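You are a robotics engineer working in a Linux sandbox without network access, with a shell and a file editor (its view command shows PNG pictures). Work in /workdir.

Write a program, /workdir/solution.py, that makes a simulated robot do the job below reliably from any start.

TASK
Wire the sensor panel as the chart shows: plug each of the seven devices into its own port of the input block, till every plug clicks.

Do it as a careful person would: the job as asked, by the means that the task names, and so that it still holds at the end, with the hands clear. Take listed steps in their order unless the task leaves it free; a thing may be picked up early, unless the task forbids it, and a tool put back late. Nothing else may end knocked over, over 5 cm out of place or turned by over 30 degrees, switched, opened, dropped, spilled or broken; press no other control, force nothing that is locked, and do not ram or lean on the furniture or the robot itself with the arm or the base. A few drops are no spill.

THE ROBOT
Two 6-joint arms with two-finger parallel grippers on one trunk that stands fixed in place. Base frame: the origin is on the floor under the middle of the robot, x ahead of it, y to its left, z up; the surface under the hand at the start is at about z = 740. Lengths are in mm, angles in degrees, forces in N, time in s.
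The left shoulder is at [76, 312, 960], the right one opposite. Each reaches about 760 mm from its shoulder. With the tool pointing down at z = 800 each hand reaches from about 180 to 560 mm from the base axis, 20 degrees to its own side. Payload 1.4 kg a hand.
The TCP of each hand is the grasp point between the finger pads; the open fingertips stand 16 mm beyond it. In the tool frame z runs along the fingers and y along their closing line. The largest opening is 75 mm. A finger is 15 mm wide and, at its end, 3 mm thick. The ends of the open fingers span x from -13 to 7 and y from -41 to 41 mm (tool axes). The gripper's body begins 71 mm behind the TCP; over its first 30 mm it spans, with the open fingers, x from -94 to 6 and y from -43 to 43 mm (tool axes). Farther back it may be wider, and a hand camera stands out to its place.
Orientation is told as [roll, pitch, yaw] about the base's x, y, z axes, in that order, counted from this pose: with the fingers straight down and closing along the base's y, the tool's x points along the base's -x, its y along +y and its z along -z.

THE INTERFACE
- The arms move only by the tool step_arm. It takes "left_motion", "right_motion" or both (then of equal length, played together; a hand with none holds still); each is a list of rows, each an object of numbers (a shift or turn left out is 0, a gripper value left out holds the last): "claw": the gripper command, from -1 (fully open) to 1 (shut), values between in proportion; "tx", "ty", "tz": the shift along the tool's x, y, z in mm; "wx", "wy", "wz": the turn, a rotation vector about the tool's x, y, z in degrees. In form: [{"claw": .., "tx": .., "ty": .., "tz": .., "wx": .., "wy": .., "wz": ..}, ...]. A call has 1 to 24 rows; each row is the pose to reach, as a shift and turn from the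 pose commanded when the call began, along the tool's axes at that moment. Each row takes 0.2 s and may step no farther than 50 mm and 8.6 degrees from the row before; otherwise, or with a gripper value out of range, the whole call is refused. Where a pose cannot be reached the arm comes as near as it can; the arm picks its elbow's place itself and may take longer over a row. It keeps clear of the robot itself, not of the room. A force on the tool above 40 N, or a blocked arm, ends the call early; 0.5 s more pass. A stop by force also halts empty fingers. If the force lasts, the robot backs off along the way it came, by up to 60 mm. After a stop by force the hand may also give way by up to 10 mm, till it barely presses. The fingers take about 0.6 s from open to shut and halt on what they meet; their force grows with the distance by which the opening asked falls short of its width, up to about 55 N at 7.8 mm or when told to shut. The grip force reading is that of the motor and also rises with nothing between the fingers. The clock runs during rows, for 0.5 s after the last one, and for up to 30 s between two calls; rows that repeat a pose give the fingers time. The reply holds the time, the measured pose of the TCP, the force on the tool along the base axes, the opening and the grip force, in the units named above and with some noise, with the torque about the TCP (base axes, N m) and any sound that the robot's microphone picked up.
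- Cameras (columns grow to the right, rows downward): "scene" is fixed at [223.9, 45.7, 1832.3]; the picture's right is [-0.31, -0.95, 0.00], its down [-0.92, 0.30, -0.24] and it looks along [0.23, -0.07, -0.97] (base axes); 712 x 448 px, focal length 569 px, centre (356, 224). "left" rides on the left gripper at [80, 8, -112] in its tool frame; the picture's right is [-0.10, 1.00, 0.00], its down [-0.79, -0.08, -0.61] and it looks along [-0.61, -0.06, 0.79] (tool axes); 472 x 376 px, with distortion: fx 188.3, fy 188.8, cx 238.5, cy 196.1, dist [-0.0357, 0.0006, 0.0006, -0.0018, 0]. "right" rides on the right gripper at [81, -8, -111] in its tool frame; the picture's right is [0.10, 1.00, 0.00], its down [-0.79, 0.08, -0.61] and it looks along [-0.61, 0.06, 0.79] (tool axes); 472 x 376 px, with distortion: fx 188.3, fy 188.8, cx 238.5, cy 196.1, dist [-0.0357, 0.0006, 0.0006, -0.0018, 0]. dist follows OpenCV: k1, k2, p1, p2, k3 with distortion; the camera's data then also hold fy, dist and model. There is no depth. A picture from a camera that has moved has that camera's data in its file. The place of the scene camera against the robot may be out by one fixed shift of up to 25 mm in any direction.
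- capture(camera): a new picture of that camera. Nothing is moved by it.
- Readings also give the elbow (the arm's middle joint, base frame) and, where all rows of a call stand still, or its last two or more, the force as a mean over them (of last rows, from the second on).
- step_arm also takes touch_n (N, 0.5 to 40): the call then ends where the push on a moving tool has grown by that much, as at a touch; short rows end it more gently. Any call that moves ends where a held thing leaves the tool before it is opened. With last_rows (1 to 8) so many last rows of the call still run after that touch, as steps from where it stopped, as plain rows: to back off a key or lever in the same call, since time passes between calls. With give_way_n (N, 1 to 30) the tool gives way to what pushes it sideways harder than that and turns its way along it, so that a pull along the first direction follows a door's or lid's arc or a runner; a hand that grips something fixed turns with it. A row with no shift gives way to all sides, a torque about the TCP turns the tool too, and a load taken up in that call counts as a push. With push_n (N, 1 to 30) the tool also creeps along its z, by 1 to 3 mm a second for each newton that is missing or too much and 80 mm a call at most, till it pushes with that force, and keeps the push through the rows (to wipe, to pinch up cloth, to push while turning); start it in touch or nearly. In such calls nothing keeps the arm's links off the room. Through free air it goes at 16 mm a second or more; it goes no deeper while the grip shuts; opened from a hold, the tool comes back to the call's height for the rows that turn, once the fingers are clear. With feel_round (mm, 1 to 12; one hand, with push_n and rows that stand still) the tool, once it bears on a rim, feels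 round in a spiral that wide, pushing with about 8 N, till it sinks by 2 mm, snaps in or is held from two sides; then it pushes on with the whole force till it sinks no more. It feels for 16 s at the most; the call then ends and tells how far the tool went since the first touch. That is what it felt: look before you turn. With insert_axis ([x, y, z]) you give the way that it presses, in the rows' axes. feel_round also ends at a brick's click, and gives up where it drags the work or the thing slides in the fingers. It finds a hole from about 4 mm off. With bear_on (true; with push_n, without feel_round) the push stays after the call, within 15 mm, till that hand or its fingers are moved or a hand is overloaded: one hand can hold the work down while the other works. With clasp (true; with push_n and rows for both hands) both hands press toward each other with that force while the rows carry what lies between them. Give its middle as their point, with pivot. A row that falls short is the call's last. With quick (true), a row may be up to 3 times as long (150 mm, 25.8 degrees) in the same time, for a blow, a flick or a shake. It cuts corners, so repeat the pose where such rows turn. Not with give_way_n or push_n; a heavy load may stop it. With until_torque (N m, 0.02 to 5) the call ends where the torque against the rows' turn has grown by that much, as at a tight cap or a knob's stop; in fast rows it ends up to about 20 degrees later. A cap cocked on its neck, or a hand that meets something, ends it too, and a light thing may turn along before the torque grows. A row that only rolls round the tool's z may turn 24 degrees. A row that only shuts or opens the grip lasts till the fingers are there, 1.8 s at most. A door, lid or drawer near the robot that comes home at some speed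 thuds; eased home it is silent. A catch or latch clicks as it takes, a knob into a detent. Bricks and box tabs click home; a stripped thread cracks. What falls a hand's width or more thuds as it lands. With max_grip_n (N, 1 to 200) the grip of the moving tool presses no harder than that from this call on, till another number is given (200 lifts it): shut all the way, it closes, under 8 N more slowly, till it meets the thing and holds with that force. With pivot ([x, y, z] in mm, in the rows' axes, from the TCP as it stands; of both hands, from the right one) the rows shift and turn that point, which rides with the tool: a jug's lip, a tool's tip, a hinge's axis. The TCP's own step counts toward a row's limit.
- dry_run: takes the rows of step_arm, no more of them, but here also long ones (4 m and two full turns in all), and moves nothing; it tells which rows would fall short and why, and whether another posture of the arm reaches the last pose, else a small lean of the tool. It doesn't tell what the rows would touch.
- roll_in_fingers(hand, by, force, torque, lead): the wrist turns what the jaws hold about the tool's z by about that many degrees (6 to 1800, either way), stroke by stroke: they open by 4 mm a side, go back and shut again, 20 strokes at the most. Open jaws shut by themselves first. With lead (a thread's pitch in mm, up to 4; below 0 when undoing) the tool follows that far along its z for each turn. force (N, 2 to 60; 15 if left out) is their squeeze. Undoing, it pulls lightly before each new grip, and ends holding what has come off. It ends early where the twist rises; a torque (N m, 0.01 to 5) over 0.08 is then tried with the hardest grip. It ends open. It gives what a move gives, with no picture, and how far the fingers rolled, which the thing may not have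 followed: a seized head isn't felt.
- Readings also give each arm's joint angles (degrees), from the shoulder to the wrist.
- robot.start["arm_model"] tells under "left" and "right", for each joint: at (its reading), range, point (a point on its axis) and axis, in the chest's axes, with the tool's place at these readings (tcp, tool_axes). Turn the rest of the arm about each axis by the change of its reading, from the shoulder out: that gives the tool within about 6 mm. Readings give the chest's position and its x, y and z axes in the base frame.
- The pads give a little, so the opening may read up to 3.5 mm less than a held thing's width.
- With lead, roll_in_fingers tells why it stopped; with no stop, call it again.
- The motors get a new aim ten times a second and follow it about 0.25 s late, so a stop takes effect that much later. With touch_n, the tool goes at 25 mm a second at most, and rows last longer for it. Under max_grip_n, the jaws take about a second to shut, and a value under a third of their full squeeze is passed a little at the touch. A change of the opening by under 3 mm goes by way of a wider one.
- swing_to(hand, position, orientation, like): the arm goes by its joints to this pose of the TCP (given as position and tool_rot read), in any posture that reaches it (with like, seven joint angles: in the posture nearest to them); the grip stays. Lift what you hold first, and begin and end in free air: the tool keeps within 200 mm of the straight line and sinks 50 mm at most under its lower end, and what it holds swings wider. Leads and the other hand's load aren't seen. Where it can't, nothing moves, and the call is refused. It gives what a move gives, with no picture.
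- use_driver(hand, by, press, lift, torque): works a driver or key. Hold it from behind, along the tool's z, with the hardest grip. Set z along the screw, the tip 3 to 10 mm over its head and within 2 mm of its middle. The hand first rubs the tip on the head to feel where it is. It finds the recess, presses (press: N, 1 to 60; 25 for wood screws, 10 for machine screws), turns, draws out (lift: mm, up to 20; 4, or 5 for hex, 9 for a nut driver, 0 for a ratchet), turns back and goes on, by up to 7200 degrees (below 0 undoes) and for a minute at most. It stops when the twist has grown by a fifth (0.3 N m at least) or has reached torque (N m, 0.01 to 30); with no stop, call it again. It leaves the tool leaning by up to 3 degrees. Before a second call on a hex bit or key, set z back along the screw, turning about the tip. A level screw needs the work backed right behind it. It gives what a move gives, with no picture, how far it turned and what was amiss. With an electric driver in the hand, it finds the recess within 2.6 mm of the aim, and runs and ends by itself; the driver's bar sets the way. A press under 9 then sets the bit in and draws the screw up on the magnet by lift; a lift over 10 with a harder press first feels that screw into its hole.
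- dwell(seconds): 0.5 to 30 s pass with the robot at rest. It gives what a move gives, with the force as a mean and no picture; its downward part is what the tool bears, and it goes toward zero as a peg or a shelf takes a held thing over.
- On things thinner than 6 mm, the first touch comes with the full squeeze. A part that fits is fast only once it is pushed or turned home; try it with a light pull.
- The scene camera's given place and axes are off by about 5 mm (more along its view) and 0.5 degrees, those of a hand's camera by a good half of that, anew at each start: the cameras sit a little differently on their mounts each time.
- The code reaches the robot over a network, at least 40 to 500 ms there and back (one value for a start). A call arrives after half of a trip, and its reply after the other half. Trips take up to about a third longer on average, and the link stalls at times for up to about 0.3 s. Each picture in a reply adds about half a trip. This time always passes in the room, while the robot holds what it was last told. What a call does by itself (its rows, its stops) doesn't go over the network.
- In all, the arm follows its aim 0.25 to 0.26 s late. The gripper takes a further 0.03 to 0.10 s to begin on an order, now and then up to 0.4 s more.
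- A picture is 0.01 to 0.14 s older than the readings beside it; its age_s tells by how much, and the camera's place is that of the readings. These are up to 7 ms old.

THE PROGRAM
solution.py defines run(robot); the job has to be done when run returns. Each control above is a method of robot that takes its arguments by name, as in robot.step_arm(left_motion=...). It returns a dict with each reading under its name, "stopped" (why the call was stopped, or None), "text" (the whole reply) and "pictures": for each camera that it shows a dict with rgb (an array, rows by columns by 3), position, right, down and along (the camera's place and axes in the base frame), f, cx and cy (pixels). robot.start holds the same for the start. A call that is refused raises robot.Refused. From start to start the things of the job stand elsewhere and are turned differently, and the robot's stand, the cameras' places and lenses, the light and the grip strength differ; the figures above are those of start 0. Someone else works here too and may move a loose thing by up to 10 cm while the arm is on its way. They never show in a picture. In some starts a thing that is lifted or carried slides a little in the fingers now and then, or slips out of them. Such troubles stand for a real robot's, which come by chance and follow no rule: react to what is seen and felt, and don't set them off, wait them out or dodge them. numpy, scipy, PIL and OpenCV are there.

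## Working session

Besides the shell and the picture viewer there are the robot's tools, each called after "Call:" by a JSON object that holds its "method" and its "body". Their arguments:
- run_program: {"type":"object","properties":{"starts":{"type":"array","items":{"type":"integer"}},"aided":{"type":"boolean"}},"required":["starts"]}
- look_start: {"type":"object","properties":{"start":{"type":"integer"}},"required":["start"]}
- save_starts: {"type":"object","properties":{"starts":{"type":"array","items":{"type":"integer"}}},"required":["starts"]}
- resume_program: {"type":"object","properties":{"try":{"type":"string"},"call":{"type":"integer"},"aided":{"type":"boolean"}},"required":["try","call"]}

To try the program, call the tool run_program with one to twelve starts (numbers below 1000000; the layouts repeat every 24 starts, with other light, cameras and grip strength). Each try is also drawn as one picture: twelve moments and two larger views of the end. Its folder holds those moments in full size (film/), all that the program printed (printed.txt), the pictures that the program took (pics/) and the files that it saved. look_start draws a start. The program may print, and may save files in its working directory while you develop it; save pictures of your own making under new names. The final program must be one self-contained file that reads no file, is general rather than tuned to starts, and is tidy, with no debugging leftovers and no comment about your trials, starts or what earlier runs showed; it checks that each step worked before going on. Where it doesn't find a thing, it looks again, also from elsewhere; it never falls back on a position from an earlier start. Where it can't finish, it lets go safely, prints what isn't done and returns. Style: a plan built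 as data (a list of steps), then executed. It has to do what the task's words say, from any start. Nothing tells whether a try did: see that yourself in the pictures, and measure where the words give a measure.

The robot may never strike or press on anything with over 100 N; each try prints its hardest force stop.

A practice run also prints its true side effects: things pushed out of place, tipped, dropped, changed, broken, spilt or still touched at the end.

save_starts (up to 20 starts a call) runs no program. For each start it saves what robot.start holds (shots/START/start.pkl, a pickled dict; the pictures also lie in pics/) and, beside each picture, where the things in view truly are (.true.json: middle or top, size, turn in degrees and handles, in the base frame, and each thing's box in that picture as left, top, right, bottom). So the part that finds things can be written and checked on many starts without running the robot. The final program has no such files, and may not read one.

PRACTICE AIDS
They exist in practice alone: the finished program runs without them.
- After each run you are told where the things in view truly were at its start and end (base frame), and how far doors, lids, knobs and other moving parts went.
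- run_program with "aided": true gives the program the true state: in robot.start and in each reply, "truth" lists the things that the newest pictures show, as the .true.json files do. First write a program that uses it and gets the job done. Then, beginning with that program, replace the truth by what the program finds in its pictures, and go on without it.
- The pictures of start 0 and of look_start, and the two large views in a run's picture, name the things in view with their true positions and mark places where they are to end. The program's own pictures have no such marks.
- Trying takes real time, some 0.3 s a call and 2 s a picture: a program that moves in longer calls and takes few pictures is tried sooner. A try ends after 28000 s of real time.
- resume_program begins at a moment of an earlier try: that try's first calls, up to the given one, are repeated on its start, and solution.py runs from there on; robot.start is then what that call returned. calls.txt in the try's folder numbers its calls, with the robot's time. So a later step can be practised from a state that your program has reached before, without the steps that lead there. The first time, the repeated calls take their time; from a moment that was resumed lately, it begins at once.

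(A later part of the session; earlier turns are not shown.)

```bash
cd /workdir; cat src/c_panel* src/d_hand* src/e_plugs*
```

```text
# ---------------------------------------------------------------- the panel
# Panel frame: origin on the table under the panel's middle, x away from the robot, y to the left.

PLATE, BLOCK = (104.6, 184.5), (95.2, 51.5)        # half sizes
DEVICE_HALF_WIDTH, DEVICE_FROM, DEVICE_TO = 14.9, 113.0, 181.5
PLATE_TOP = 8.3
BOX_TOP, SOCKET_TOP = PLATE_TOP + 22.0, PLATE_TOP + 27.6
DEVICE_SOCKET_Y, PORT_Y = 127.9, 21.0
BORE = {'yellow': 4.2, 'green': 5.05, 'black': 5.9}
DEVICES = {'NETWORK': (72, 1, 'green'), 'BIN A': (24, 1, 'yellow'), 'BIN B': (-24, 1, 'yellow'), 'BIN C': (-72, 1, 'yellow'),
           'SUPPLY': (72, -1, 'black'), 'NEST': (24, -1, 'yellow'), 'VACUUM': (-24, -1, 'yellow')}
PORTS = {'NET': (72, 1, 'green'), '1': (24, 1, 'yellow'), '3': (-24, 1, 'yellow'), '5': (-72, 1, 'yellow'),
         '24 V': (72, -1, 'black'), '2': (24, -1, 'yellow'), '6': (-72, -1, 'yellow')}
SOCKETS = {name: np.array([x, side * y, SOCKET_TOP])
           for table, y in ((DEVICES, DEVICE_SOCKET_Y), (PORTS, PORT_Y)) for name, (x, side, _) in table.items()}
CAP = np.array([-24, -PORT_Y, PLATE_TOP + 32.7])


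def device_box(name):
    x, side, _ = DEVICES[name]
    near, far = sorted([side * DEVICE_FROM, side * DEVICE_TO])
    return np.array([x - DEVICE_HALF_WIDTH, near, PLATE_TOP]), np.array([x + DEVICE_HALF_WIDTH, far, BOX_TOP])


def panel_outline():
    outline = Outline()
    outline.add_box([-PLATE[0], -PLATE[1], 0], [*PLATE, PLATE_TOP], 'yellow', 1, 5)
    outline.add_box([-BLOCK[0], -BLOCK[1], PLATE_TOP], [*BLOCK, BOX_TOP], 'light', 0, 5)
    for name, (x, side, colour) in DEVICES.items():
        channel, sign = ('light', -1) if colour == 'black' else (colour, 1)
        outline.add_box(*device_box(name), channel, sign, 4)
        for edge, y in itertools.product((-1, 1), np.linspace(145, 177, 8)):
            outline.add([x + 8.3 * edge, side * y, BOX_TOP + 0.2], [0, 1, 0], [edge, 0, 0], channel, -sign)
    for name, (_, _, colour) in {**DEVICES, **PORTS}.items():
        outline.add_dark_disc(SOCKETS[name], BORE[colour], name)
    outline.add_dark_disc(CAP, 9.1)
    for x, y in itertools.product((-96, 96), (-90, 90)):
        outline.add_dark_disc(np.array([x, y, PLATE_TOP]), 3.35)
    return outline.finish()


PANEL = panel_outline()


def panel_pattern(points):
    """Weights of table, yellow and green at these points of the panel's plan."""
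    x, y = points[..., 0], points[..., 1]
    beyond = np.maximum(np.abs(x) - PLATE[0], np.abs(y) - PLATE[1])
    weights = np.stack([np.where(beyond < 0, -1.0, 0.5 * (beyond < 25)), -1.0 * (beyond < 0), 0.0 * x], -1)
    for name, (_, _, colour) in DEVICES.items():
        low, high = device_box(name)
        if colour != 'black':
            weights[(x > low[0]) & (x < high[0]) & (y > low[1]) & (y < high[1]), 1 if colour == 'yellow' else 2] = 3.0
    return weights.astype(np.float32)


def find_panel(view, table_z):
    """Searches a whole picture for the panel. Gives the camera's pose in the panel frame, share and information."""
    cell, eye = 4.0, view.told[:3, 3]
    xs, ys = eye[0] + np.arange(-500, 501, cell), eye[1] + np.arange(-600, 601, cell)
    uv = view.project(grid(xs, ys, [table_z + 0.7 * BOX_TOP]).reshape(len(xs), len(ys), 3), view.told)
    yellow, green = sample(view.channel['yellow'], uv), sample(view.channel['green'], uv)
    plan = np.dstack([ramp(-yellow, 0.08, 0.16), ramp(yellow, 0.25, 0.45), ramp(green, 0.3, 0.5) * (yellow > -0.1)])
    plan = (plan * view.shows(uv)[..., None]).astype(np.float32)
    span = np.arange(-232, 233, cell)
    cells = grid(span, span, [0]).reshape(len(span), len(span), 3)
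    guesses = []
    for turn in range(-32, 33, 4):
        score = cv2.matchTemplate(plan, panel_pattern(cells @ rot(UP, turn)), cv2.TM_CCORR)
        i, j = np.unravel_index(score.argmax(), score.shape)
        guesses.append((score[i, j], turn, xs[i] - span[0], ys[j] - span[0]))
    _, turn, x, y = max(guesses)
    return lock_on_panel(view, inv(pose(rot(UP, turn), [x, y, table_z])) @ view.told)


def lock_on_panel(view, T, without=()):
    """Fits the panel's outline from a rough pose, starting again from poses near it until the fit is clear."""
    random = np.random.default_rng(0)
    in_sight = PANEL.point[view.shows(view.project(PANEL.point, T))]
    middle = pose(np.eye(3), in_sight.mean(0) if len(in_sight) else np.zeros(3))
    best = (T, 0.0, np.zeros((6, 6)))
    for attempt in range(16):
        jolt = random.normal(size=6) * [5, 5, 8, 0.05, 0.05, 0.03] * (attempt > 0)
        guess = nudged(middle, jolt) @ inv(middle) @ (best[0] if attempt % 2 else T)
        fit = PANEL.track(view, guess, [12, 12, 10, 8, 8, 6, 6, 5, 4, 3, 2, 2], (20, 0.08), without)
        best = max(best, fit, key=lambda fit: fit[1])
        if best[1] > 0.7:
            break
    return best


# ---------------------------------------------------------------- the hand's shape (tool frame)

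PAD = np.array([0.0, 0.0, 11.0])        # the point between the pads that is put on a plug's axis
FINGER_Z = [-52, -40, -32, -25, -20, -12, -8, 0, 3, 13, 16]
FINGER_BACK = [-92, -48, -36, -31.8, -28.8, -24, -21.7, -16.5, -14.6, -5.2, -3]     # x of the slanted edge
FINGER_THICKNESS = [25, 19.2, 15.9, 12.9, 10.8, 7.4, 6.6, 5.1, 4.6, 2.8, 2.5]
FINGER_FRONT = 7.0      # x of the straight edge, on the camera's side


def hand_silhouette(gap):
    """Convex pieces of the gripper that its own camera sees."""
    def piece(outline, side=1, offset=0.0):
        return np.array([[FINGER_FRONT, side * (offset + y), z] for y, z in outline], float)
    pieces = [piece([(-37, -63), (37, -63), (38, -90), (20, -101), (20, -112), (-20, -112), (-20, -101), (-38, -90)])]
    for side in (-1, 1):
        pieces.append(np.vstack([piece([(0, 16), (3, 16), (7.4, -12), (0, -12)], side, gap / 2), [-25, side * gap / 2, -12]]))
        pieces.append(np.vstack([piece([(0, -12), (7.4, -12), (21, -42), (25, -62), (10, -80), (0, -80)], side, gap / 2),
                                 [[-25, side * gap / 2, -12], [-60, side * gap / 2, -60]]]))
    return pieces


def finger_outline(gap):
    outline, faces = Outline(), ([1, 0, 0], [-1, 0, 0])
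    for side in (-1, 1):
        def outer(z):
            return np.array([FINGER_FRONT, side * (gap / 2 + np.interp(z, FINGER_Z, FINGER_THICKNESS)), z])

        def inner(z):
            return np.array([np.interp(z, FINGER_Z, FINGER_BACK), side * gap / 2, z])

        for edge, out, lowest in ((outer, side, -39), (inner, -side, -31)):
            for z in np.arange(lowest, 13, 1.5):
                outline.add(edge(z), unit(edge(z + 0.3) - edge(z - 0.3)), [0, out, 0], 'light', -1, faces)
        for y in (0.3, 0.8, 1.3):
            outline.add([FINGER_FRONT, side * (gap / 2 + y), 14.6], [0, 1, 0], UP, 'light', -1, faces)
    return outline.finish()


@functools.lru_cache
def hand_balls(gap):
    """Balls (x, y, z, radius) that fill the fingers, the gripper's body, the wrist and the camera on its stalk."""
    balls = [[x, y, z, 12] for x, y, z in grid([-82, -57, -32, -6], [-31, -10, 10, 31], [-76, -95])]
    balls += [[-44, 0, -130, 35], [-44, 0, -167, 45], [-44, 0, -230, 45], [87, -6, -119, 15], [87, 6, -119, 15]]
    balls += [[x, 0, -128, 10] for x in (5, 25, 45, 65)] + [[-94, y, -71, 0] for y in (-43, -21, 0, 21, 43)]
    for side, z in itertools.product((-1, 1), (16, 13, 8, 3, -4, -12, -22, -32, -42, -52)):
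        back, thickness = np.interp(z, FINGER_Z, FINGER_BACK), np.interp(z, FINGER_Z, FINGER_THICKNESS)
        for x in np.linspace(back, FINGER_FRONT, 2 + int((FINGER_FRONT - back) / 12)):
            taper = np.interp(x, [back, FINGER_FRONT], [0.6 if z > -50 else 1, 1])
            balls += [[x, side * (gap / 2 + y), z, 0] for y in (0, thickness * taper)]
    return np.array(balls, float)


# ---------------------------------------------------------------- plugs and cables

PLUG_LENGTH, BODY_FROM, BODY_TO, BODY_RADIUS, REST_HEIGHT = 54.0, 22.0, 40.0, 7.6, 8.0
CABLE_RADIUS, CABLE_LENGTH, CABLE_STEP = 2.3, 295.0, 7.0


def plug_radius(back):
    """Radius of a plug so far behind its tip: nose, nut, coloured body, taper, cable."""
    return np.interp(back, [0, 10.9, 11, BODY_FROM - 0.1, BODY_FROM, BODY_TO, PLUG_LENGTH], [5, 5, 9, 9, BODY_RADIUS, BODY_RADIUS, CABLE_RADIUS + 0.5])


def plug_probes():
    """Places on and beside a plug (back from the tip, sideways), and whether they should have its colour."""
    probes = []
    for back in np.arange(25, 53, 3.0):
        radius = plug_radius(back)
        probes += [(back, side * (radius - 1.5), 1) for side in (-1, 1)] + [(back, side * (radius + 1.5), -1) for side in (-1, 1)]
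    for side in (-4.5, -1.5, 1.5, 4.5):
        probes += [(BODY_FROM + step, side, 1) for step in (1.5, 3.5)] + [(BODY_FROM - step, side, -1) for step in (1.5, 3.5)]
    probes += [(back, 0, 1) for back in (30, 38, 46, 55)] + [(back, side * 12, -1) for back in (28, 42) for side in (-1, 1)]
    return np.array(probes).T


PROBE_BACK, PROBE_SIDE, PROBE_SIGN = plug_probes()
PROBE_RISE = np.sqrt(np.maximum(plug_radius(np.maximum(PROBE_BACK, BODY_FROM)) ** 2 - PROBE_SIDE ** 2, 0)) * (PROBE_BACK < BODY_FROM + 4)


@dataclass(eq=False)
class Plug:
    colour: str
    tip: np.ndarray
    axis: np.ndarray        # the way the nose points
    score: float = 0.0
    cable: np.ndarray = None        # points along its cable

    def at(self, back):
        return self.tip - np.multiply.outer(back, self.axis)


def tint(view, colour, widened=False):
    """Per pixel: 0.5 where it has this colour, -0.5 where it has not; and whether the pixel can tell."""
    if (colour, widened) not in view.tints:
        r, g, b = np.moveaxis(view.rgb, 2, 0)
        if colour == 'yellow':
            level = ramp(view.channel['yellow'], 0.05, 0.5)
        elif colour == 'green':
            level = ramp((g - np.maximum(r, 0.8 * b)) / (r + g + b + 40), 0.02, 0.18)
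        else:
            bright = (view.rgb.max(2) + 1.5 * np.maximum(b - r, 0)) / view.table_level
            around = cv2.morphologyEx(cv2.blur(bright, (3, 3)), cv2.MORPH_CLOSE, np.ones((27, 27)))       # allows for shadows
            level = 1 - ramp(bright / np.clip(around, 0.55, 1.5), 0.33, 0.65)
        alike = [device_box(name) for name in DEVICES if colour in (DEVICES[name][2], 'black')]
        alike += [PANEL.boxes[1]] * (colour == 'black')
        known = ~view.blind & ~(view.cover([grid(*zip(low, high + [0, 0, 4])) for low, high in alike], 2) & (level > 0.2))
        known[[0, -1]] = known[:, [0, -1]] = False
        level = cv2.dilate(level * known, np.ones((3, 3))) if widened else level
        view.tints[colour, widened] = np.dstack([(level - 0.5) * known, known]).astype(np.float32)
    return view.tints[colour, widened]


def probe_plugs(view, colour, tips, axes):
    """How well each probe of each supposed plug agrees with the picture, and whether it is in sight."""
    toward = view.T[:3, 3] - (tips - 30 * axes)
    side = unit(np.cross(axes, toward))
    points = (tips[:, None] - PROBE_BACK[:, None] * axes[:, None] + PROBE_SIDE[:, None] * side[:, None]
              + PROBE_RISE[:, None] * np.cross(side, axes)[:, None])
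    seen = sample(tint(view, colour), view.project(points))
    clear = ~PANEL.hides(view.T[:3, 3], tips - 30 * axes)[:, None]
    return 2 * seen[..., 0] * PROBE_SIGN * clear, seen[..., 1] * clear


def plug_evidence(views, colour, tips, axes):
    """Agreement (up to 1) of the probes on each plug and of those beside it; what few pictures show counts for less."""
    groups = np.stack([PROBE_SIGN > 0, PROBE_SIGN < 0], 1).astype(np.float32)
    agreement, count = 0.0, 0.3 * groups.sum(0)
    for view in views:
        agrees, known = probe_plugs(view, colour, tips, axes)
        agreement, count = agreement + agrees @ groups, count + known @ groups
    return agreement / count


def plug_score(views, plug):
    evidence = plug_evidence(views, plug.colour, plug.tip[None], plug.axis[None])
    return float(min(evidence.mean(), evidence.min() + 0.25))


def climb(score, start, spread, rounds=9, count=160):
    """Cross-entropy search for the highest score near `start`."""
    random = np.random.default_rng(0)
    mean, covariance = np.array(start, float), np.diag(np.square(spread))
    for _ in range(rounds):
        trials = random.multivariate_normal(mean, covariance, count)
        best = trials[np.argsort(score(trials))[-count // 8:]]
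        covariance = 0.25 * covariance + 0.75 * (best - mean).T @ (best - mean) / len(best)
        mean = best.mean(0)
    return mean


def fit_plug(views, plug, shift=3.0, turn=8.0):
    """The plug's pose refined against the pictures. It can't lie in the table, and mostly lies on it."""
    def unpack(trials):
        axes = heading(trials[:, 3], trials[:, 4])
        return trials[:, :3] + 30 * axes, axes

    def score(trials):
        tips, axes = unpack(trials)
        lowest = np.min([tips[:, 2] - back * axes[:, 2] - radius for back, radius in ((2, 4), (12, 8), (36, 7.6))], 0)
        return plug_evidence(views, plug.colour, tips, axes).mean(1) - 0.006 * np.minimum(np.abs(lowest), 4 - np.minimum(lowest, 0))

    start = [*plug.at(30), bearing_of(plug.axis), rise_of(plug.axis)]
    tips, axes = unpack(climb(score, start, [shift] * 3 + [turn] * 2)[None])
    fitted = Plug(plug.colour, tips[0], axes[0])
    fitted.score = plug_score(views, fitted)
    if abs(fitted.axis[2] - 0.07) < 0.1 and fitted.at(30)[2] < REST_HEIGHT + 2:
        fitted.axis = unit(fitted.axis * [1, 1, 0])
        fitted.tip = np.array([*fitted.tip[:2], REST_HEIGHT])
    return fitted


def slide_plug(view, plug, directions, spread, turn=0.0):
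    """The plug shifted along these directions only, and turned about the vertical, to where one picture shows it."""
    spread = np.r_[spread, max(turn, 1e-3)]

    def unpack(trials):
        axes = heading(bearing_of(plug.axis) + trials[:, -1], rise_of(plug.axis))
        return plug.at(30) + trials[:, :-1] @ directions + 30 * axes, axes

    def score(trials):
        return plug_evidence([view], plug.colour, *unpack(trials)).mean(1) - ((trials / spread) ** 2).sum(1) / 150

    best = climb(score, np.zeros(len(spread)), spread, rounds=6, count=120)[None]
    tips, axes = unpack(best)
    return Plug(plug.colour, tips[0], axes[0], score(best)[0])


def is_credible(views, plug):
    """A loose plug is seen from two places, rests on something, and a cable leaves it."""
    spine = plug.at(np.arange(2, PLUG_LENGTH, 5))
    room = np.minimum(PANEL.distance(spine), spine[:, 2]) - plug_radius(np.arange(2, PLUG_LENGTH, 5))
    return (plug.score > 0.3 and -4 < room.min() < 14 and sum(plug_score([view], plug) > 0.25 for view in views) >= 2
            and cable_evidence(views, plug.colour, plug.at(np.array([56.0, 60, 64]))).mean() > 0.1)


def find_plugs(views, colour, area, seated):
    """The plugs of one colour over these points (x, y) of the table, other than the seated ones."""
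    seeds = np.vstack([np.c_[area, np.full(len(area), z)] for z in np.arange(REST_HEIGHT, 50, 5.5)])
    cross = np.array([[0, 0, 0], [4.5, 0, 0], [-4.5, 0, 0], [0, 4.5, 0], [0, -4.5, 0]])
    for offsets, needed in ((cross[:1], 0.1), (cross, 0.15)):
        seen = sum(sample(tint(view, colour), view.project(seeds[:, None] + offsets)).mean(1) for view in views)
        level = seen[:, 0] / (seen[:, 1] + 0.5)
        seeds, level = seeds[level > needed], level[level > needed]
    seeds = seeds[np.argsort(-level)]
    seeds = seeds[PANEL.distance(seeds) > 5]
    axes = heading(*grid(np.arange(0, 360, 15), [0, -22]).T)
    guesses = []
    while len(seeds) and len(guesses) < 150:
        scores = plug_evidence(views, colour, seeds[0] + 32 * axes, axes).mean(1)
        guesses.append(Plug(colour, seeds[0] + 32 * axes[scores.argmax()], axes[scores.argmax()], scores.max()))
        seeds = seeds[np.linalg.norm(seeds - seeds[0], axis=1) > 6]
    plugs = []

    def is_new(plug):
        return all(np.linalg.norm(other.at(np.arange(20, 54, 4)) - plug.at(32), axis=1).min() > least
                   for others, least in ((plugs, 11), (seated, 15)) for other in others)

    for guess in sorted(guesses, key=lambda plug: -plug.score)[:40]:
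        if guess.score > 0.2 and is_new(guess):
            plug = fit_plug(views, guess)
            if is_new(plug) and is_credible(views, plug):
                plugs.append(plug)
    return plugs


def cable_evidence(views, colour, points):
    """Above zero where the pictures agree that a cable of this colour may be."""
    total, count = 0.0, 0.0
    for view in views:
        level, known = sample(tint(view, colour, widened=True), view.project(points)).T
        known = known * ~PANEL.hides(view.T[:3, 3], points)
        total, count = total + known * np.clip(4 * level + 0.6, -1.4, 1.0), count + known
    return total / np.maximum(count, 3)


def trace_cable(views, plug, others):
    """Follows a plug's cable through the pictures. Gives (evidence, path) for each of the other plugs it may end at."""
    step, width = CABLE_STEP, 120
    bends = np.vstack([[0, 0], 0.2 * heading(np.arange(0, 360, 60))[:, :2], 0.45 * heading(np.arange(0, 360, 30))[:, :2]])
    paths, ways, scores = plug.at(PLUG_LENGTH) + grid(*[[-1.5, 0, 1.5]] * 3)[:, None], np.tile(-plug.axis, (27, 1)), np.zeros(27)
    endings = {}
    for count in range(1, int((CABLE_LENGTH + 30) / step)):
        across = unit(np.cross(ways, [0.01, 0.02, 1]))
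        turned = unit(ways[:, None] + bends[:, :1] * across[:, None] + bends[:, 1:] * np.cross(ways, across)[:, None]).reshape(-1, 3)
        parent = np.repeat(np.arange(len(ways)), len(bends))
        points = paths[parent, -1] + step * turned
        points[:, 2] = np.maximum(points[:, 2], CABLE_RADIUS)
        turned = unit(points - paths[parent, -1])
        total = scores[parent] + cable_evidence(views, plug.colour, points) - 2.5 * ((turned - ways[parent]) ** 2).sum(1)
        order = np.argsort(-total)
        cells = np.round(points[order] / 3.5) @ [1e6, 1e3, 1]
        keep = order[np.sort(np.unique(cells, return_index=True)[1])[:width]]
        paths, ways, scores = np.concatenate([paths[parent[keep]], points[keep, None]], 1), turned[keep], total[keep]
        if count * step > CABLE_LENGTH - 35:
            for number, other in enumerate(others):
                arrived = (np.linalg.norm(paths[:, -1] - other.at(PLUG_LENGTH), axis=1) < 7) & (ways @ other.axis > 0.6)
                if other is not plug and arrived.any() and scores[arrived][0] / count > endings.get(number, (-9,))[0]:
                    endings[number] = (scores[arrived][0] / count, paths[arrived][0])
    return endings, (scores[0] / count, paths[0])
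```

```bash
cd /workdir; cat src/f_chain* src/g_arm*; cat dev/devtools.py; cat build.py; cat tmp/ed.py
```

```text
# ---------------------------------------------------------------- the arms

class Chain:
    """An arm's kinematics in the base frame."""

    JOINTS = [0, 1, 3, 4, 5, 6]

    def __init__(self, start, side):
        model, chest = start['arm_model'][side], np.array(start['chest position'])
        self.at = np.array(model['at'])[self.JOINTS]
        self.low, self.high = np.array(model['range'])[self.JOINTS].T
        self.point = np.array(model['point'])[self.JOINTS] + chest
        self.axis = unit(model['axis'])[self.JOINTS]
        self.tool = pose(squared_up(model['tool_axes']), model['tcp'] + chest)

    def forward(self, q):
        """The tool's pose, and a point and the direction of each joint's axis."""
        R, p = np.eye(3), np.zeros(3)
        points, axes = [], []
        for axis, point, angle in zip(self.axis, self.point, np.radians(q - self.at)):
            points.append(R @ point + p)
            axes.append(R @ axis)
            turn = cv2.Rodrigues(axis * angle)[0]
            p, R = p + R @ (point - turn @ point), R @ turn
        return pose(R, p) @ self.tool, np.array(points), np.array(axes)

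    def solve(self, T, q, margin):
        """Joint angles for T, at least `margin` degrees within their ranges, and by how much they miss it."""
        low, high = self.low + margin, self.high - margin
        low[2] += 5 * margin        # a stretched elbow positions poorly
        q = np.clip(q, low, high)
        for _ in range(25):
            (F, points, axes), before = self.forward(q), q
            error = np.r_[T[:3, 3] - F[:3, 3], 200 * cv2.Rodrigues(T[:3, :3] @ F[:3, :3].T)[0].ravel()]
            if np.linalg.norm(error) < 0.1:
                break
            J = np.vstack([np.cross(axes, F[:3, 3] - points).T, 200 * axes.T])
            step = np.degrees(np.linalg.solve(J.T @ J + 30 * np.eye(6), J.T @ error))
            q = np.clip(q + step / max(1, np.abs(step).max() / 25), low, high)
            if np.abs(q - before).max() < 0.002:
                break
        return q, np.linalg.norm(error)


class Arm:
    """One arm. Its readings are off by degrees, so each picture of the panel teaches a model of where it truly is.

    Poses that go in and out of this class are true ones, in the panel's frame.
    """

    LINK_MASS = np.array([1.5, 1.0, 0.45, 0.35, 0.8])
    YIELD = np.degrees(1 / np.array([80, 80, 80, 40, 10, 10]))      # degrees per N m
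    BEAM_FRONT, BEAM_Z = 174.0, 850.0       # the beam that carries the arms, in the base frame
    IDLE_FRICTION = np.array([0.42, 0.33, 0.38, 0.68, 0.72, 0.78])      # degrees by which an unloaded joint trails its aim
    # Prior spread of the model: the panel's place; each joint's offset, flex under load and play; the camera's mount.
    SPREAD = np.r_[25, 25, 8, 0.008, 0.008, 0.08, np.radians([1, 1.5, 1.5, 3, 3, 3]), np.radians([0.01, 0.15, 0.3, 0.8, 0.8, 0.01]),
                   np.radians([0.15] * 6), [1.5] * 3, [0.005] * 3]

    def __init__(self, robot, side):
        self.robot, self.side, self.sign = robot, side, 1 if side == 'left' else -1
        self.chain = Chain(robot.start, side)
        self.base = pose(np.eye(3), [-AHEAD, 0, -TABLE_Z])      # the robot's base in the panel's frame
        self.model, self.sightings, self.drift = np.zeros(len(self.SPREAD)), [], np.zeros(6)
        self.sag, self.stickiness = np.zeros(6), np.ones(6)
        self.table_level = 120.0
        self.aim, self.aim_is_sure, self.heard = None, False, set()
        self.take(robot.start)
        self.rest = np.array([0.0, 20, 115, 60, 90, 0])
        self.told_mount = self.mount = inv(self.reading) @ View(robot.start['pictures'][side]).told

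    def listen(self, reply):
        self.heard |= {sound for sound in (LATCHING, UNLATCHING) if sound in reply['text']}

    def take(self, reply):
        self.listen(reply)
        turn = Rotation.from_euler('xyz', reply[self.side + '_tool_rot'], degrees=True).as_matrix()
        self.reading = pose(turn @ DOWN_POSE, reply[self.side + '_position'])
        self.aim = self.reading if self.aim is None else self.aim
        self.gap = reply[self.side + '_finger_gap']
        self.joints = list(reply[self.side + '_joint angles'])
        self.q = self.chain.solve(self.reading, np.array(self.joints)[Chain.JOINTS], 0)[0]
        self.trail = self.chain.solve(self.aim, self.q, 0)[0] - self.q

    # ---- where the hand truly is

    def load(self, q):
        """Rough torque of the arm's weight on each joint."""
        F, P, A = self.chain.forward(q)
        lever = np.array([(P[1] + P[2]) / 2, (P[2] + P[3]) / 2, (P[3] + P[4]) / 2, P[4], 0.7 * P[5] + 0.3 * F[:3, 3]]) - P[:, None]
        reach = lever[..., 0] * A[:, None, 1] - lever[..., 1] * A[:, None, 0]
        return np.triu(reach, -1) @ self.LINK_MASS * 9.81e-3

    def camera(self, q, play, with_jacobian=False):
        m, load = self.model, self.load(q)
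        F, P, A = self.chain.forward(q + np.degrees(m[6:12] + m[12:18] * load + m[18:24] * play))
        B = nudged(np.eye(4), m[:6]) @ self.base
        C = B @ F @ self.mount @ nudged(np.eye(4), m[24:])
        if not with_jacobian:
            return C
        A, R, eye, zero = A @ B[:3, :3].T, C[:3, :3], np.eye(3), np.zeros((3, 3))
        joints = np.vstack([np.cross(A, C[:3, 3] - placed(B, P)).T, A.T])
        return C, np.hstack([np.block([[eye, np.cross(eye, C[:3, 3] - m[:3]).T], [zero, eye]]),
                             joints, joints * load, joints * play, np.block([[R, zero], [zero, R]])])

    def learn(self, T, information):
        covariance = 0.4 * np.linalg.inv(information + 1e-6 * np.eye(6)) + np.diag([0.5] * 3 + [0.003] * 3) ** 2
        self.sightings.append((self.q, self.play(), T, np.linalg.inv(covariance)))
        for _ in range(4 if len(self.sightings) < 4 else 1):
            H = np.diag(self.SPREAD ** -2.0)
            g = -H @ self.model
            for q, play, seen, weight in self.sightings[:8] + self.sightings[8:][-60:]:
                C, J = self.camera(q, play, True)
                error = difference(C, seen)
                weight = weight / (1 + (len(self.sightings) > 3) * (error @ weight @ error) / 25)
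                H, g = H + J.T @ weight @ J, g + J.T @ weight @ error
            self.model = self.model + np.linalg.solve(H, g)

    def play(self):
        return np.clip(self.trail / 0.5, -1, 1)

    def tool(self, q=None):
        camera = self.camera(self.q, self.play()) if q is None else self.camera(q, np.zeros(6))
        return nudged(camera, self.drift) @ inv(self.mount)

    def joints_for(self, T, q=None, margin=4.0):
        """Joint readings that put the tool at T, or None."""
        q = self.q if q is None else q
        for allowed in (30, 5, 1):
            q, miss = self.chain.solve(self.chain.forward(q)[0] @ inv(self.tool(q)) @ T, q, margin)
            if miss > allowed:
                return None
        return q if self.room(q) > min(0, self.room(self.q) - 1) else None

    def room(self, q):
        """How far elbow and wrist are from the table's side, where a wall may be, and the hand from the beam and the upper arm."""
        F, P, _ = self.chain.forward(q)
        wall = TABLE_HALF_WIDTH - (np.abs(placed(self.base, P[2:])[:, 1]) + [60, 47, 47, 47]).max()
        balls = hand_balls(0)[hand_balls(0)[:, 3] > 0]
        points, upper_arm = placed(F, balls[:, :3]), unit(P[2] - P[1])
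        beam = np.hypot(np.maximum(points[:, 0] - self.BEAM_FRONT, 0), np.maximum(np.abs(points[:, 2] - self.BEAM_Z) - 17, 0))
        link = np.linalg.norm(points - P[1] - np.maximum((points - P[1]) @ upper_arm, 0)[:, None] * upper_arm, axis=1) - 47
        return min(wall, (np.minimum(beam, link) - balls[:, 3]).min())

    # ---- looking

    def snapshot(self):
        reply = self.robot.capture(camera=self.side)
        self.listen(reply)
        view = View(reply['pictures'][self.side])
        view.blind = view.cover(hand_silhouette(self.gap), 2, self.mount)
        view.table_level = self.table_level = view.table_level or self.table_level
        q = self.chain.solve(view.told @ inv(self.told_mount), self.q, 0)[0]
        self.q, self.trail = q, self.trail + self.q - q
        return view

    def look(self, without=()):
        """A picture with the true pose of its camera; `without` names sockets that are plugged."""
        view = self.snapshot()
        expected = self.camera(self.q, self.play())
        if len(self.sightings) < 4:
            T, share, information = lock_on_panel(view, expected, without)
        else:
            spread = (3, 0.015) if len(self.sightings) < 8 else (1.2, 0.005)
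            T, share, information = PANEL.track(view, expected, [5, 4, 3, 2, 2], spread, without)
            if 0 < share < 0.5:
                wider = PANEL.track(view, expected, [12, 10, 8, 6, 4, 3, 2, 2], (6, 0.03), without)
                T, share, information = wider if wider[1] > share + 0.15 else (T, share, information)
        view.locked, self.drift = share > (0.6 if len(self.sightings) < 4 else 0.42), np.zeros(6)
        if view.locked:
            self.learn(T, information)
            self.drift = difference(self.camera(self.q, self.play()), T)
        view.T = nudged(self.camera(self.q, self.play()), self.drift)
        note(f'look {self.side} share {share:.2f} surprise', difference(expected, T) * [1, 1, 1, 57.3, 57.3, 57.3]); keep(self, view) #DEV
        return view

    def find_fingers(self, views):
        """Corrects the camera's mount from pictures of the open fingers. Tells whether they were seen."""
        outline, fits = finger_outline(self.gap), []
        for view in views:
            view.blind = np.zeros_like(view.blind)
            fits.append(outline.track(view, self.told_mount, [9, 8, 6, 5, 4, 3, 2, 2], (3, 0.004)))
        offsets = [difference(self.told_mount, T) for T, share, _ in fits if share > 0.6]
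        note('fingers', [(round(f[1], 2), difference(self.told_mount, f[0])[:3]) for f in fits]) #DEV
        if offsets:
            self.mount = nudged(self.told_mount, np.median(offsets, 0))
        return bool(offsets)

    # ---- moving

    def confirm_aim(self):
        """Rows count from the robot's commanded pose, which no reading tells. A swing to where the hand is sets it."""
        angles = Rotation.from_matrix(self.reading[:3, :3] @ DOWN_POSE).as_euler('xyz', degrees=True)
        try:
            reply = self.robot.swing_to(hand=self.side, position=self.reading[:3, 3].tolist(), orientation=angles.tolist(), like=self.joints)
        except self.robot.Refused as why:
            note('swing refused', why) #DEV
            return
        self.aim, self.aim_is_sure = self.reading, not reply['stopped']
        self.take(reply)

    def send(self, aims, gap=None, **options):
        """Plays the aims (poses as the robot reads them), split into rows of allowed length. Returns the last reply."""
        poses = [self.aim]
        for aim in aims:
            last, (mm, degrees) = poses[-1], apart(poses[-1], aim)
            parts = math.ceil(max(mm / 48, degrees / 8.3, 1e-6))
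            poses += [between(last, aim, (i + 1) / parts) for i in range(parts)]
        for first in range(1, len(poses), 24):
            part = poses[first:first + 24]
            rows = [dict(zip(('tx', 'ty', 'tz', 'wx', 'wy', 'wz'), np.r_[D[:3, 3], np.degrees(rotvec(D[:3, :3]))].round(4).tolist()))
                    for D in inv(self.aim) @ np.array(part)]
            if gap is not None:
                rows = [{**row, 'claw': float(np.clip(1 - 2 * gap / MAX_GAP, -1, 1))} for row in rows]
            reply = self.robot.step_arm(**{self.side + '_motion': rows}, **options)
            reply['cut'] = bool(reply['stopped']) or 'out of reach' in reply['text']
            self.aim, self.aim_is_sure = (None, False) if reply['cut'] else (part[-1], self.aim_is_sure)
            self.take(reply)
            if reply['cut']:
                break
        return reply

    def friction(self, q):
        """Degrees by which each joint trails a moving aim."""
        return self.stickiness * (self.IDLE_FRICTION + 0.16 * self.YIELD * np.abs(self.load(q)))

    def aim_at(self, q):
        return self.chain.forward(np.clip(q + self.sag, self.chain.low + 1, self.chain.high - 1))[0]

    def follow(self, path, gap=None, speed=1.0, free=True, pressing=None, **options):
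        """Goes through the joint waypoints, each joint's aim leading by its friction.

        `free`: it ends in free air. `pressing`: a point of the tool and the force that it is to keep up.
        """
        if not self.aim_is_sure:
            self.confirm_aim()
        aims, before = [], self.q
        for q in path:
            step = q - before
            mm, degrees = apart(self.chain.forward(before)[0], self.chain.forward(q)[0])
            count = max(1, math.ceil(max(mm / 42, degrees / 7.5, np.abs(step).max() / 9) / speed))
            way = np.clip(step / 0.12, -1, 1)
            lead = way * self.friction(q) + (0 if pressing is None else self.bend(q, *pressing))
            aims += [self.aim_at(before + share * step + lead) for share in np.arange(1, count + 1) / count]
            before = q
        reply = self.send(aims + aims[-1:], gap, **options)
        miss = np.clip(before - self.q, -1, 1)
        note('  follow', int(free), 'miss', before - self.q, 'way', way.round(), 'sag', self.sag, 'stick', self.stickiness, 'q', self.q.round(), 'F', reply[self.side + '_ft_force']); _dump(('move', dict(call=_DEV['calls'], side=self.side, free=free, cut=reply['cut'], q=self.q, goal=before, way=way, step=step, trail=self.trail, load=self.load(self.q), F=reply[self.side + '_ft_force']))) #DEV
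        if free and not reply['cut']:
            self.sag = np.clip(0.9 * self.sag + 0.45 * miss, -1.5, 1.5)
            self.stickiness = np.clip(self.stickiness + 0.08 * miss * way, 0.6, 1.6)
        return reply

    def bend(self, q, point, force):
        """How far the joints' aims must lead for a `point` of the tool to press with this force: the joints are springs."""
        F, origins, axes = self.chain.forward(q)
        return self.YIELD * (np.cross(axes, placed(F, point) - origins) @ (self.base[:3, :3].T @ force)) / 1000

    def leaning(self, T, point, force):
        """The aim that holds the tool at T while its `point` presses with this force. One too far off counts as blocked."""
        q = self.joints_for(T, margin=1.0)
        q = self.q if q is None else q
        bend = self.bend(q, point, force)
        lead = np.clip((q - self.q) / 0.5, -1, 1) * self.friction(q)
        aims = (self.aim_at(q + lead + share * bend) for share in np.arange(1, 0, -0.04))
        return next((aim for aim in aims if apart(aim, self.reading)[0] < 10 + 5 * max(np.linalg.norm(force), 20)), self.aim)

    def ease_to(self, aim, rows, **options):
        return self.send([between(self.aim, aim, share) for share in np.arange(1, rows + 1) / rows] + [aim] * 2, **options)

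    def relax(self):
        return self.ease_to(self.aim_at(self.q), 3)

    def straight(self, A, B, q):
        """Joint waypoints along the straight line from A to B, or None."""
        path = []
        for T in glide(A, B, 40, 15):
            q = self.joints_for(T, q, margin=2.5)
            if q is None:
                return None
            path.append(q)
        return path

    def line(self, T, **options):
        """Goes straight to T. Tells whether the move ran to its end."""
        path = self.straight(self.tool(), T, self.q)
        if path is None: note('line unreachable') #DEV
        return path is not None and not self.follow(path, **options)['cut']

    def settle(self, goal, point, allowed, tries):
        """Creeps up to the goal, until a point of the tool is off by less than `allowed` (ahead, sideways, up)."""
        across = unit(goal[:3, 1] * [1, 1, 0])
        for _ in range(tries):
            off = np.array([np.cross(across, UP), across, UP]) @ (placed(self.tool(), point) - placed(goal, point))
            note('settle', off) #DEV
            if (np.abs(off) < allowed).all():
                break
            self.line(goal, speed=0.3)

    def grip(self, gap, **options):
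        return self.send([self.aim] * 3, gap, **options)


import pickle as _pickle, time as _time, traceback as _traceback
np.set_printoptions(precision=1, suppress=True, linewidth=250, legacy='1.25')
_DEV = {'calls': 0, 't': 0, 'trace': None}


def note(*a):
    if _DEV['trace'] is None:
        _DEV['trace'] = open('trace.txt', 'w')
    text = ' '.join(np.array2string(x, precision=2 if np.abs(x).max() <= 1 else 1) if isinstance(x, np.ndarray) else str(x) for x in a).replace('array', '')
    print(f"#{_DEV['calls']} t{_DEV['t']:.0f} c{_time.process_time():.0f}", text, file=_DEV['trace'], flush=True)


def _dump(item):
    with open('views.pkl', 'ab') as f:
        _pickle.dump(item, f)


def keep(arm, view):
    view.call = _DEV['calls']
    _dump(('view', dict(call=view.call, side=arm.side, rgb=view.rgb.astype(np.uint8), T=view.T, focus=view.focus, centre=view.centre, dist=view.distortion,
                        state={k: v for k, v in vars(arm).items() if k not in ('robot', 'chain', 'sightings')}, gap=arm.gap, mount=arm.mount, locked=view.locked, level=view.table_level, base=arm.base, told=view.told, q=arm.q)))


def keep_scene(job, arm):
    b = job.bench
    _dump(('scene', dict(call=_DEV['calls'], side=arm.side, views=[v.call for v in job.views], plugs=[(p.colour, p.tip, p.axis, p.score) for p in b.loose[arm.sign]],
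                         cables=[p.cable for p in b.loose[arm.sign]], plugged=list(b.plugged), arches=dict(b.arches), top=b.top, bare=b.seen_bare,
                         arm={k: v for k, v in vars(arm).items() if k not in ('robot', 'chain')}, chain=vars(arm.chain))))


CALL_LIMIT = 1000


class _Enough(Exception):
    pass


class _Spy:
    def __init__(self, robot):
        self._robot, self.start, self.Refused = robot, robot.start, robot.Refused

    def __getattr__(self, name):
        def call(**kw):
            if _DEV['calls'] > CALL_LIMIT:
                raise _Enough()
            r = getattr(self._robot, name)(**kw)
            _DEV['calls'] += 1
            _DEV['last'] = r
            _DEV['t'] = r.get('t', _DEV['t'])
            if name == 'capture' and 'heard' in r['text']:
                note('  call capture', [l for l in r['text'].split('\n') if 'heard' in l])
            if name != 'capture':
                side = 'left' if 'left_motion' in kw or kw.get('hand') == 'left' else 'right'
                extra = [l for l in r['text'].split('\n') if not l.startswith(('left_', 'right_', 'chest', 't:', 'left joints', 'right joints', 'stops so far'))]
                options = {k: v for k, v in kw.items() if 'motion' not in k and k not in ('insert_axis', 'like', 'position', 'orientation')}
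                if extra or options:
                    note('  call', name, side, 'F', r[side + '_ft_force'], 'gap', r[side + '_finger_gap'], options or '', [e[:150] for e in extra])
            return r
        return call


_run = run


def run(robot):
    try:
        _run(_Spy(robot))
    except _Enough:
        note('CALL LIMIT')
        print('call limit')
    except Exception:
        note(_traceback.format_exc())
        raise


def restore(robot, run, call):
    """Job state as it was at about this call of an earlier run."""
    import glob
    f, scenes, views = open(glob.glob(f'/workdir/runs/{run}/views.pkl')[0], 'rb'), [], []
    while True:
        try:
            kind, d = _pickle.load(f)
        except Exception:
            break
        if d['call'] <= call and kind != 'move':
            (scenes if kind == 'scene' else views).append(d)
    job = Job.__new__(Job)
    job.arms, job.bench, job.views, job.held = {}, Bench(), [], None
    for sc in scenes:
        arm = Arm.__new__(Arm)
        vars(arm).update(sc['arm'])
        arm.chain = Chain.__new__(Chain)
        vars(arm.chain).update(sc['chain'])
        for v in views:
            if v['side'] == arm.side and 'state' in v:
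                vars(arm).update(v['state'])
        arm.robot, arm.aim, arm.aim_is_sure, arm.heard = robot, None, False, set()
        arm.take(robot.start)
        job.arms[arm.side] = arm
        b = job.bench
        b.plugged, b.arches, b.seen_bare = list(sc['plugged']), dict(sc['arches']), sc['bare']
        b.loose[arm.sign] = [Plug(*p, c) for p, c in zip(sc['plugs'], sc['cables'])]
    job.bench.note_table([])
    job.bench.arrange()
    _DEV['calls'] = call
    return job


def true_plug(arm, near):
    """The true plug nearest to this point of the panel frame."""
    near = placed(inv(arm.base), near)
    plugs = [t for t in _DEV['last'].get('truth', []) if t['name'].endswith('plug')]
    if not plugs:
        return None
    t = min(plugs, key=lambda t: np.linalg.norm(near - t['centre']))
    return t['centre'], 'tilt', t['tilt'], 'yaw', t['yaw'], t['foot_top_z']


cv2.setNumThreads(1)


def truth(name, arm, held, picture=False):
    if 'truth' not in arm.robot.start:
        return
    if picture:
        keep_quiet = arm.robot.capture(camera=arm.side)
    mine = moved(held, arm.tool())
    near = placed(inv(arm.base), mine.at(26.5))
    plugs = [t for t in _DEV['last'].get('truth', []) if t['name'].endswith('plug')]
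    if plugs:
        t = min(plugs, key=lambda t: np.linalg.norm(near - t['centre']))
        note('TRUTH', repr((name, arm.side, mine.at(26.5).round(1).tolist(), mine.axis.round(3).tolist(), arm.tool()[:3, 1].round(3).tolist(), t['centre'], t['tilt'], t['yaw'], t['foot_top_z'])))


def watch(name, job, arm):
    if 'truth' not in arm.robot.start or job.bench.plugged and job.bench.plugged[-1] in DEVICES:
        return
    r = arm.robot.capture(camera='scene')
    now = [(*placed(arm.base, t['centre']).round().astype(int).tolist(), int(t['yaw']), int(t['tilt'])) for t in r['truth'] if t['name'].endswith('plug')]
    old = _DEV.get('plugs', [])
    note('WATCH', name, [p for p in now if not old or min(np.linalg.norm(np.subtract(p[:3], o[:3])) for o in old) > 6])
    _DEV['plugs'] = now
import glob,sys,re
src=''.join(open(f).read() for f in sorted(glob.glob('/workdir/src/*.py')))
if 'final' in sys.argv:
    src=''.join(l for l in src.splitlines(True) if not l.rstrip().endswith('#DEV'))
else:
    src+=open('/workdir/dev/devtools.py').read()
    for a in sys.argv[1:]:
        src+='\n'+(open(a).read() if a.endswith('.py') else a)+'\n'
compile(src,'solution.py','exec')
open('/workdir/solution.py','w').write(src)
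print(len(src.splitlines()),'lines')
def sub(f,a,b):
    f='/workdir/src/'+f; s=open(f).read(); assert s.count(a)==1,(f,s.count(a),a); open(f,'w').write(s.replace(a,b))
def cut(f,a,b,new):
    "replace from a up to (not including) b"
    f='/workdir/src/'+f; s=open(f).read(); assert s.count(a)==1,(f,s.count(a),a); i=s.index(a); j=s.index(b,i+1) if b else len(s); open(f,'w').write(s[:i]+new+s[j:])
```

```bash
cd /workdir; cat tmp/f1.py; echo ------; cat tmp/f2.py; echo ------; cat tmp/s2.py; echo -----; cat tmp/h1.py; echo ----; cat dev/sum.py; cat dev/f.sh; ls
```

```text
exec(open('/workdir/dev/new.py').read())
import re,ast
cases=[]
for d in sorted(glob.glob('/workdir/runs/031*')+glob.glob('/workdir/runs/029*')):
    run=d.split('/')[-1]; views,scenes=load(run); del views
    L=open(d+'/trace.txt').read().split('\n'); plan=None; by=[]; last=None
    for i,l in enumerate(L):
        m=re.match(r'#(\d+) t\d+ c\d+ (.*)',l)
        if not m: continue
        c,t=int(m.group(1)),m.group(2)
        if t.startswith(('hang for','place')):
            plan=[float(x) for x in re.findall(r'-?\d+\.',t)[:2]]
            if t.startswith('hang'): by=[Plug(*p) for p in last['plugs']]
        s=re.match(r'survey (\[.*?\]) (\{.*\})',t)
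        if s: last=scenes[c]; links=ast.literal_eval(s.group(2))
        if t.startswith('ties'):
            plugged=last['plugged']; sg=1 if last['side']=='left' else -1
            pair=[p for p in WIRING if (p[0] in plugged)!=(p[1] in plugged) and SOCKETS[p[0]][1]*sg>0]
            if not pair: continue
            pair=pair[-1]; mate=pair[0] if pair[0] in plugged else pair[1]
            P=[Plug(*p,cb) for p,cb in zip(last['plugs'],last['cables'])]
            cases.append(dict(run=run,call=c,mate=mate,plugs=P,links=links,plan=plan,by=by,plugged=plugged))
pickle.dump([{**c,'plugs':[vars(p) for p in c['plugs']],'by':[vars(p) for p in c['by']]} for c in cases],open('/workdir/tmp/f1.pkl','wb')); print(len(cases))
------
exec(open('/workdir/dev/new.py').read())
cases=pickle.load(open('/workdir/tmp/f1.pkl','rb')); D=[]
for c in cases:
    P=[Plug(**p) for p in c['plugs']]; by=[Plug(**p) for p in c['by']]; links=c['links']; mate=c['mate']
    idx=[i for i,p in enumerate(P) if p.colour==colour_of(mate) and (p.score>0.5 or PANEL.distance(p.at(np.array([30.0])))[0]>12 and p.at(30)[2]<22)]
    mut=lambda a,b:(links.get((a,b),0)+links.get((b,a),0))/2
    tail=standing(mate).at(54); rows=[]
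    for i in idx:
        p=P[i]
        if np.linalg.norm(p.at(54)-tail)>295: continue
        loss=max([0]+[max(mut(i,j),0)-0.7*max([0]+[mut(j,k) for k in idx if k not in(i,j)]) for j in idx if j!=i])
        unm=any(np.linalg.norm(p.at(30)-o.at(30))<10 and p.axis@o.axis>0.9 for o in by)
        dc=cdist([tail],p.cable).min(); dp=np.linalg.norm(p.at(33)[:2]-c['plan'])
        out=unit((p.at(33)-tail)*[1,1,0])@p.axis
        tie=max(links.get((i,mate),0),links.get((mate,i),0))*0.7-0.7*loss+(p.score-0.7)-dc/300-0.6*unm-dp/300+0.2*out
        rows.append((round(tie,2),p.at(33).round().astype(int).tolist(),f's{p.score:.2f} m{mut(i,mate):.1f} loss{loss:.1f} dc{dc:.0f} u{int(unm)} dp{dp:.0f} o{out:.1f}'))
    rows.sort(reverse=True)
    if rows: D.append(float(rows[0][2].split('dp')[1].split()[0]))
    if not rows or rows[0][0]<-0.25 or len(rows)>1 and rows[0][0]-rows[1][0]<0.55: print(c['run'][2:],c['call'],mate,*rows[:2])
print(np.percentile(D,[10,50,90,97]))
------
exec(open('/workdir/dev/new.py').read())
cv2.setNumThreads(1)
out=[]
for d in sorted(glob.glob('/workdir/runs/031*')):
    run=d.split('/')[-1]; views,scenes=load(run)
    for c,sc in scenes.items():
        vs=[mkview(views[k]) for k in sc['views']]; sg=1 if sc['side']=='left' else -1
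        for s in SOCKETS:
            if SOCKETS[s][1]*sg<0: continue
            p=standing(s); there=s in sc['plugged']
            if (run,s)==('031_start24','1') and c>477 or (run,s)==('031_start34','1') and c>477 or (run,s)==('031_start28','VACUUM') and c<371: there=False
            ev=plug_evidence(vs,p.colour,p.tip[None],p.axis[None])[0]
            per=[plug_evidence([v],p.colour,p.tip[None],p.axis[None])[0] for v in vs]
            out.append((run[-2:],c,s,there,ev,per,len(sc['plugged'])))
pickle.dump(out,open('/workdir/tmp/s2.pkl','wb'))
for col in('yellow','green','black'):
  for kind in (DEVICES,PORTS):
    for there in(True,False):
        E=np.array([o[4] for o in out if o[3]==there and colour_of(o[2])==col and o[2] in kind])
        print(col,'dev' if kind is DEVICES else 'port',there,len(E),'on',np.percentile(E[:,0],[0,2,10,50,90,98,100]),'score',np.percentile(np.minimum(E.mean(1),E.min(1)+.25),[0,2,10,50,90,98,100]))
-----
exec(open('/workdir/dev/new.py').read())
def mkbench(scenes,call):
    b=Bench()
    for c,sc in scenes.items():
        if c<=call:
            b.plugged,b.arches,b.seen_bare=list(sc['plugged']),dict(sc['arches']),sc['bare']
            b.loose[1 if sc['side']=='left' else -1]=[Plug(*p,cb) for p,cb in zip(sc['plugs'],sc['cables'])]
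    b.note_table([]); b.arrange(); return b
if __name__=='__main__' and len(sys.argv)>1 and sys.argv[0].endswith('h1.py'):
  for run in sys.argv[1:]:
    views,scenes=load(run); c=min(scenes); sc=scenes[c]; arm=mkarm(sc); b=mkbench(scenes,c)
    b.loose[1]=[p for p in b.loose[1] if p.colour!='green']; b.arrange()
    middles,pointing,costs=tethered_spots(arm,'NETWORK'); middles=middles*[1,1,0]+8*UP; axes=heading(pointing)
    print(run)
    for m,a,pt,c0 in list(zip(middles,axes,pointing,costs))[::2]:
        spine=m+np.array([-20,0,25,50])[:,None]*a
        sp=[(b.lookup(b.from_edge,spine)-10).min(),(b.movable.query(spine)[0]-12).min(),b.bendable.query(spine)[0].min()]
        plug=Plug('green',m+34*a,a); res=[]
        for d in(-30,0,30):
            a2=heading(pt+d); p2=Plug('green',m+34*a2,a2); p2.cable=p2.at(np.arange(54,100,7.0))
            g=best_grip(arm,b,low_grips(p2),50); res.append((round(g.cost),int(g.way[0])) if g else None)
        T=grip_on(plug,34,70,0,0,32).tool; q=arm.joints_for(T,arm.rest,margin=6.0)
        print('  ',m[:2].round(),pt,'c0 %.1f far %.1f'%(c0,(max(m[0],0)/30)**2),np.round(sp),'crowd %.1f'%b.crowding([T],hand_balls(24),[12,16,4])[0],'ik',q is not None,res)
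----
# sum.py RUNPREFIX [bad] : one line per attempt
import sys,re,glob
def nums(s): return [float(x) for x in re.findall(r'-?\d+\.?\d*(?:e-?\d+)?',s)]
bad='bad' in sys.argv
for d in sorted(glob.glob(f'/workdir/runs/{sys.argv[1]}*')):
    print('==',d.split('/')[-1],open(d+'/printed.txt').read().strip().replace('\n','; ')[-200:]); line=''; step=''; last=None; hs=0; first=True; tally=[0,0]
    def flush(end):
        global line,last
        out=f'{step} {line}{end}'; plain=end=='OK' and line.count('(')==1 and 'p' not in line and 'STOP' not in line
        tally[end!='OK']+=1
        if (line or out!=last) and not (bad and plain): print(out.replace('-0 ','0 ').replace('-0,','0,').replace('-0)','0)').replace('/-0/','/0/').replace('the grip is not fit for a socket','unfit'))
        last=out; line=''
    for l in open(d+'/trace.txt'):
        m=re.match(r'#(\d+) t\d+ c\d+ +(.*)',l)
        if not m: continue
        c,t=m.groups()
        if t.startswith('=== STEP'):
            if line: flush('OK')
            step=re.findall(r"'([^']*)'",t); step=step[0] if step else ''
        elif t.startswith('SETBACK'): flush(f'!!#{c} '+t[8+len(step)+1:])
        elif t.startswith('chosen'): line+=f'#{c} g'+re.sub(r'[\s.]+',' ',t[6:]).replace('[ ','[').replace(' ]',']').strip()+' '; first=True
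        elif t.startswith('at grip'): line+=f'z{nums(t)[-1]:.0f}'
        elif t.startswith('held back'): n=nums(t); line+=f'b{n[0]:.0f}d{n[1]:.0f}s{n[2]:.0f} '; hs=0
        elif t.startswith('hold gap'):
            n=nums(t); hs+=1
            if hs<2 or abs(n[1])>3: line+=f'h{n[0]:.0f}/{n[1]:.0f} '
        elif t.startswith('before'):
            y=nums(t[t.index('yaw'):]); line+=(f'y{y[0]:.0f}#{c}' if first else ''); first=False
        elif t.startswith('lowered'): n=nums(t); line+=f'({n[0]:.0f},{n[1]:.0f},{n[2]-n[3]:.0f})'
        elif t.startswith('stood'): line+=f'u{nums(t)[0]:.0f}'
        elif t.startswith('pressed'): line+='C' if t.endswith('True') else 'p'
        elif t.startswith('pulled'): line+='^'
        elif 'leant' in t or 'stopped in' in t: line+=f'<STOP#{c}>'
        elif 'Traceback' in t: line+=' CRASH'
    if line: flush('OK')
    print('   ok/setbacks',tally,'calls',c)
# f.sh RUN_startN from to [extra pattern]
grep -E "heard|DOUBT|PULL OUT|SETBACK|STEP \[|chosen|survey|ties|place |hang for|stopped${4:+|$4}" /workdir/runs/$1/trace.txt | awk -F'#' -v a=$2 -v b=$3 '{split($2,x," "); if (x[1]>=a && x[1]<=b) print}' | sed -E "s/ t[0-9]+ c[0-9]+ +/ /; s/call step_arm//; s/'//g; s/, /,/g; s/\.,/,/g; s/ +/ /g" | cut -c1-${W:-230}
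build.py
dev
pics
runs
shots
solution.py
src
start0
tmp
```

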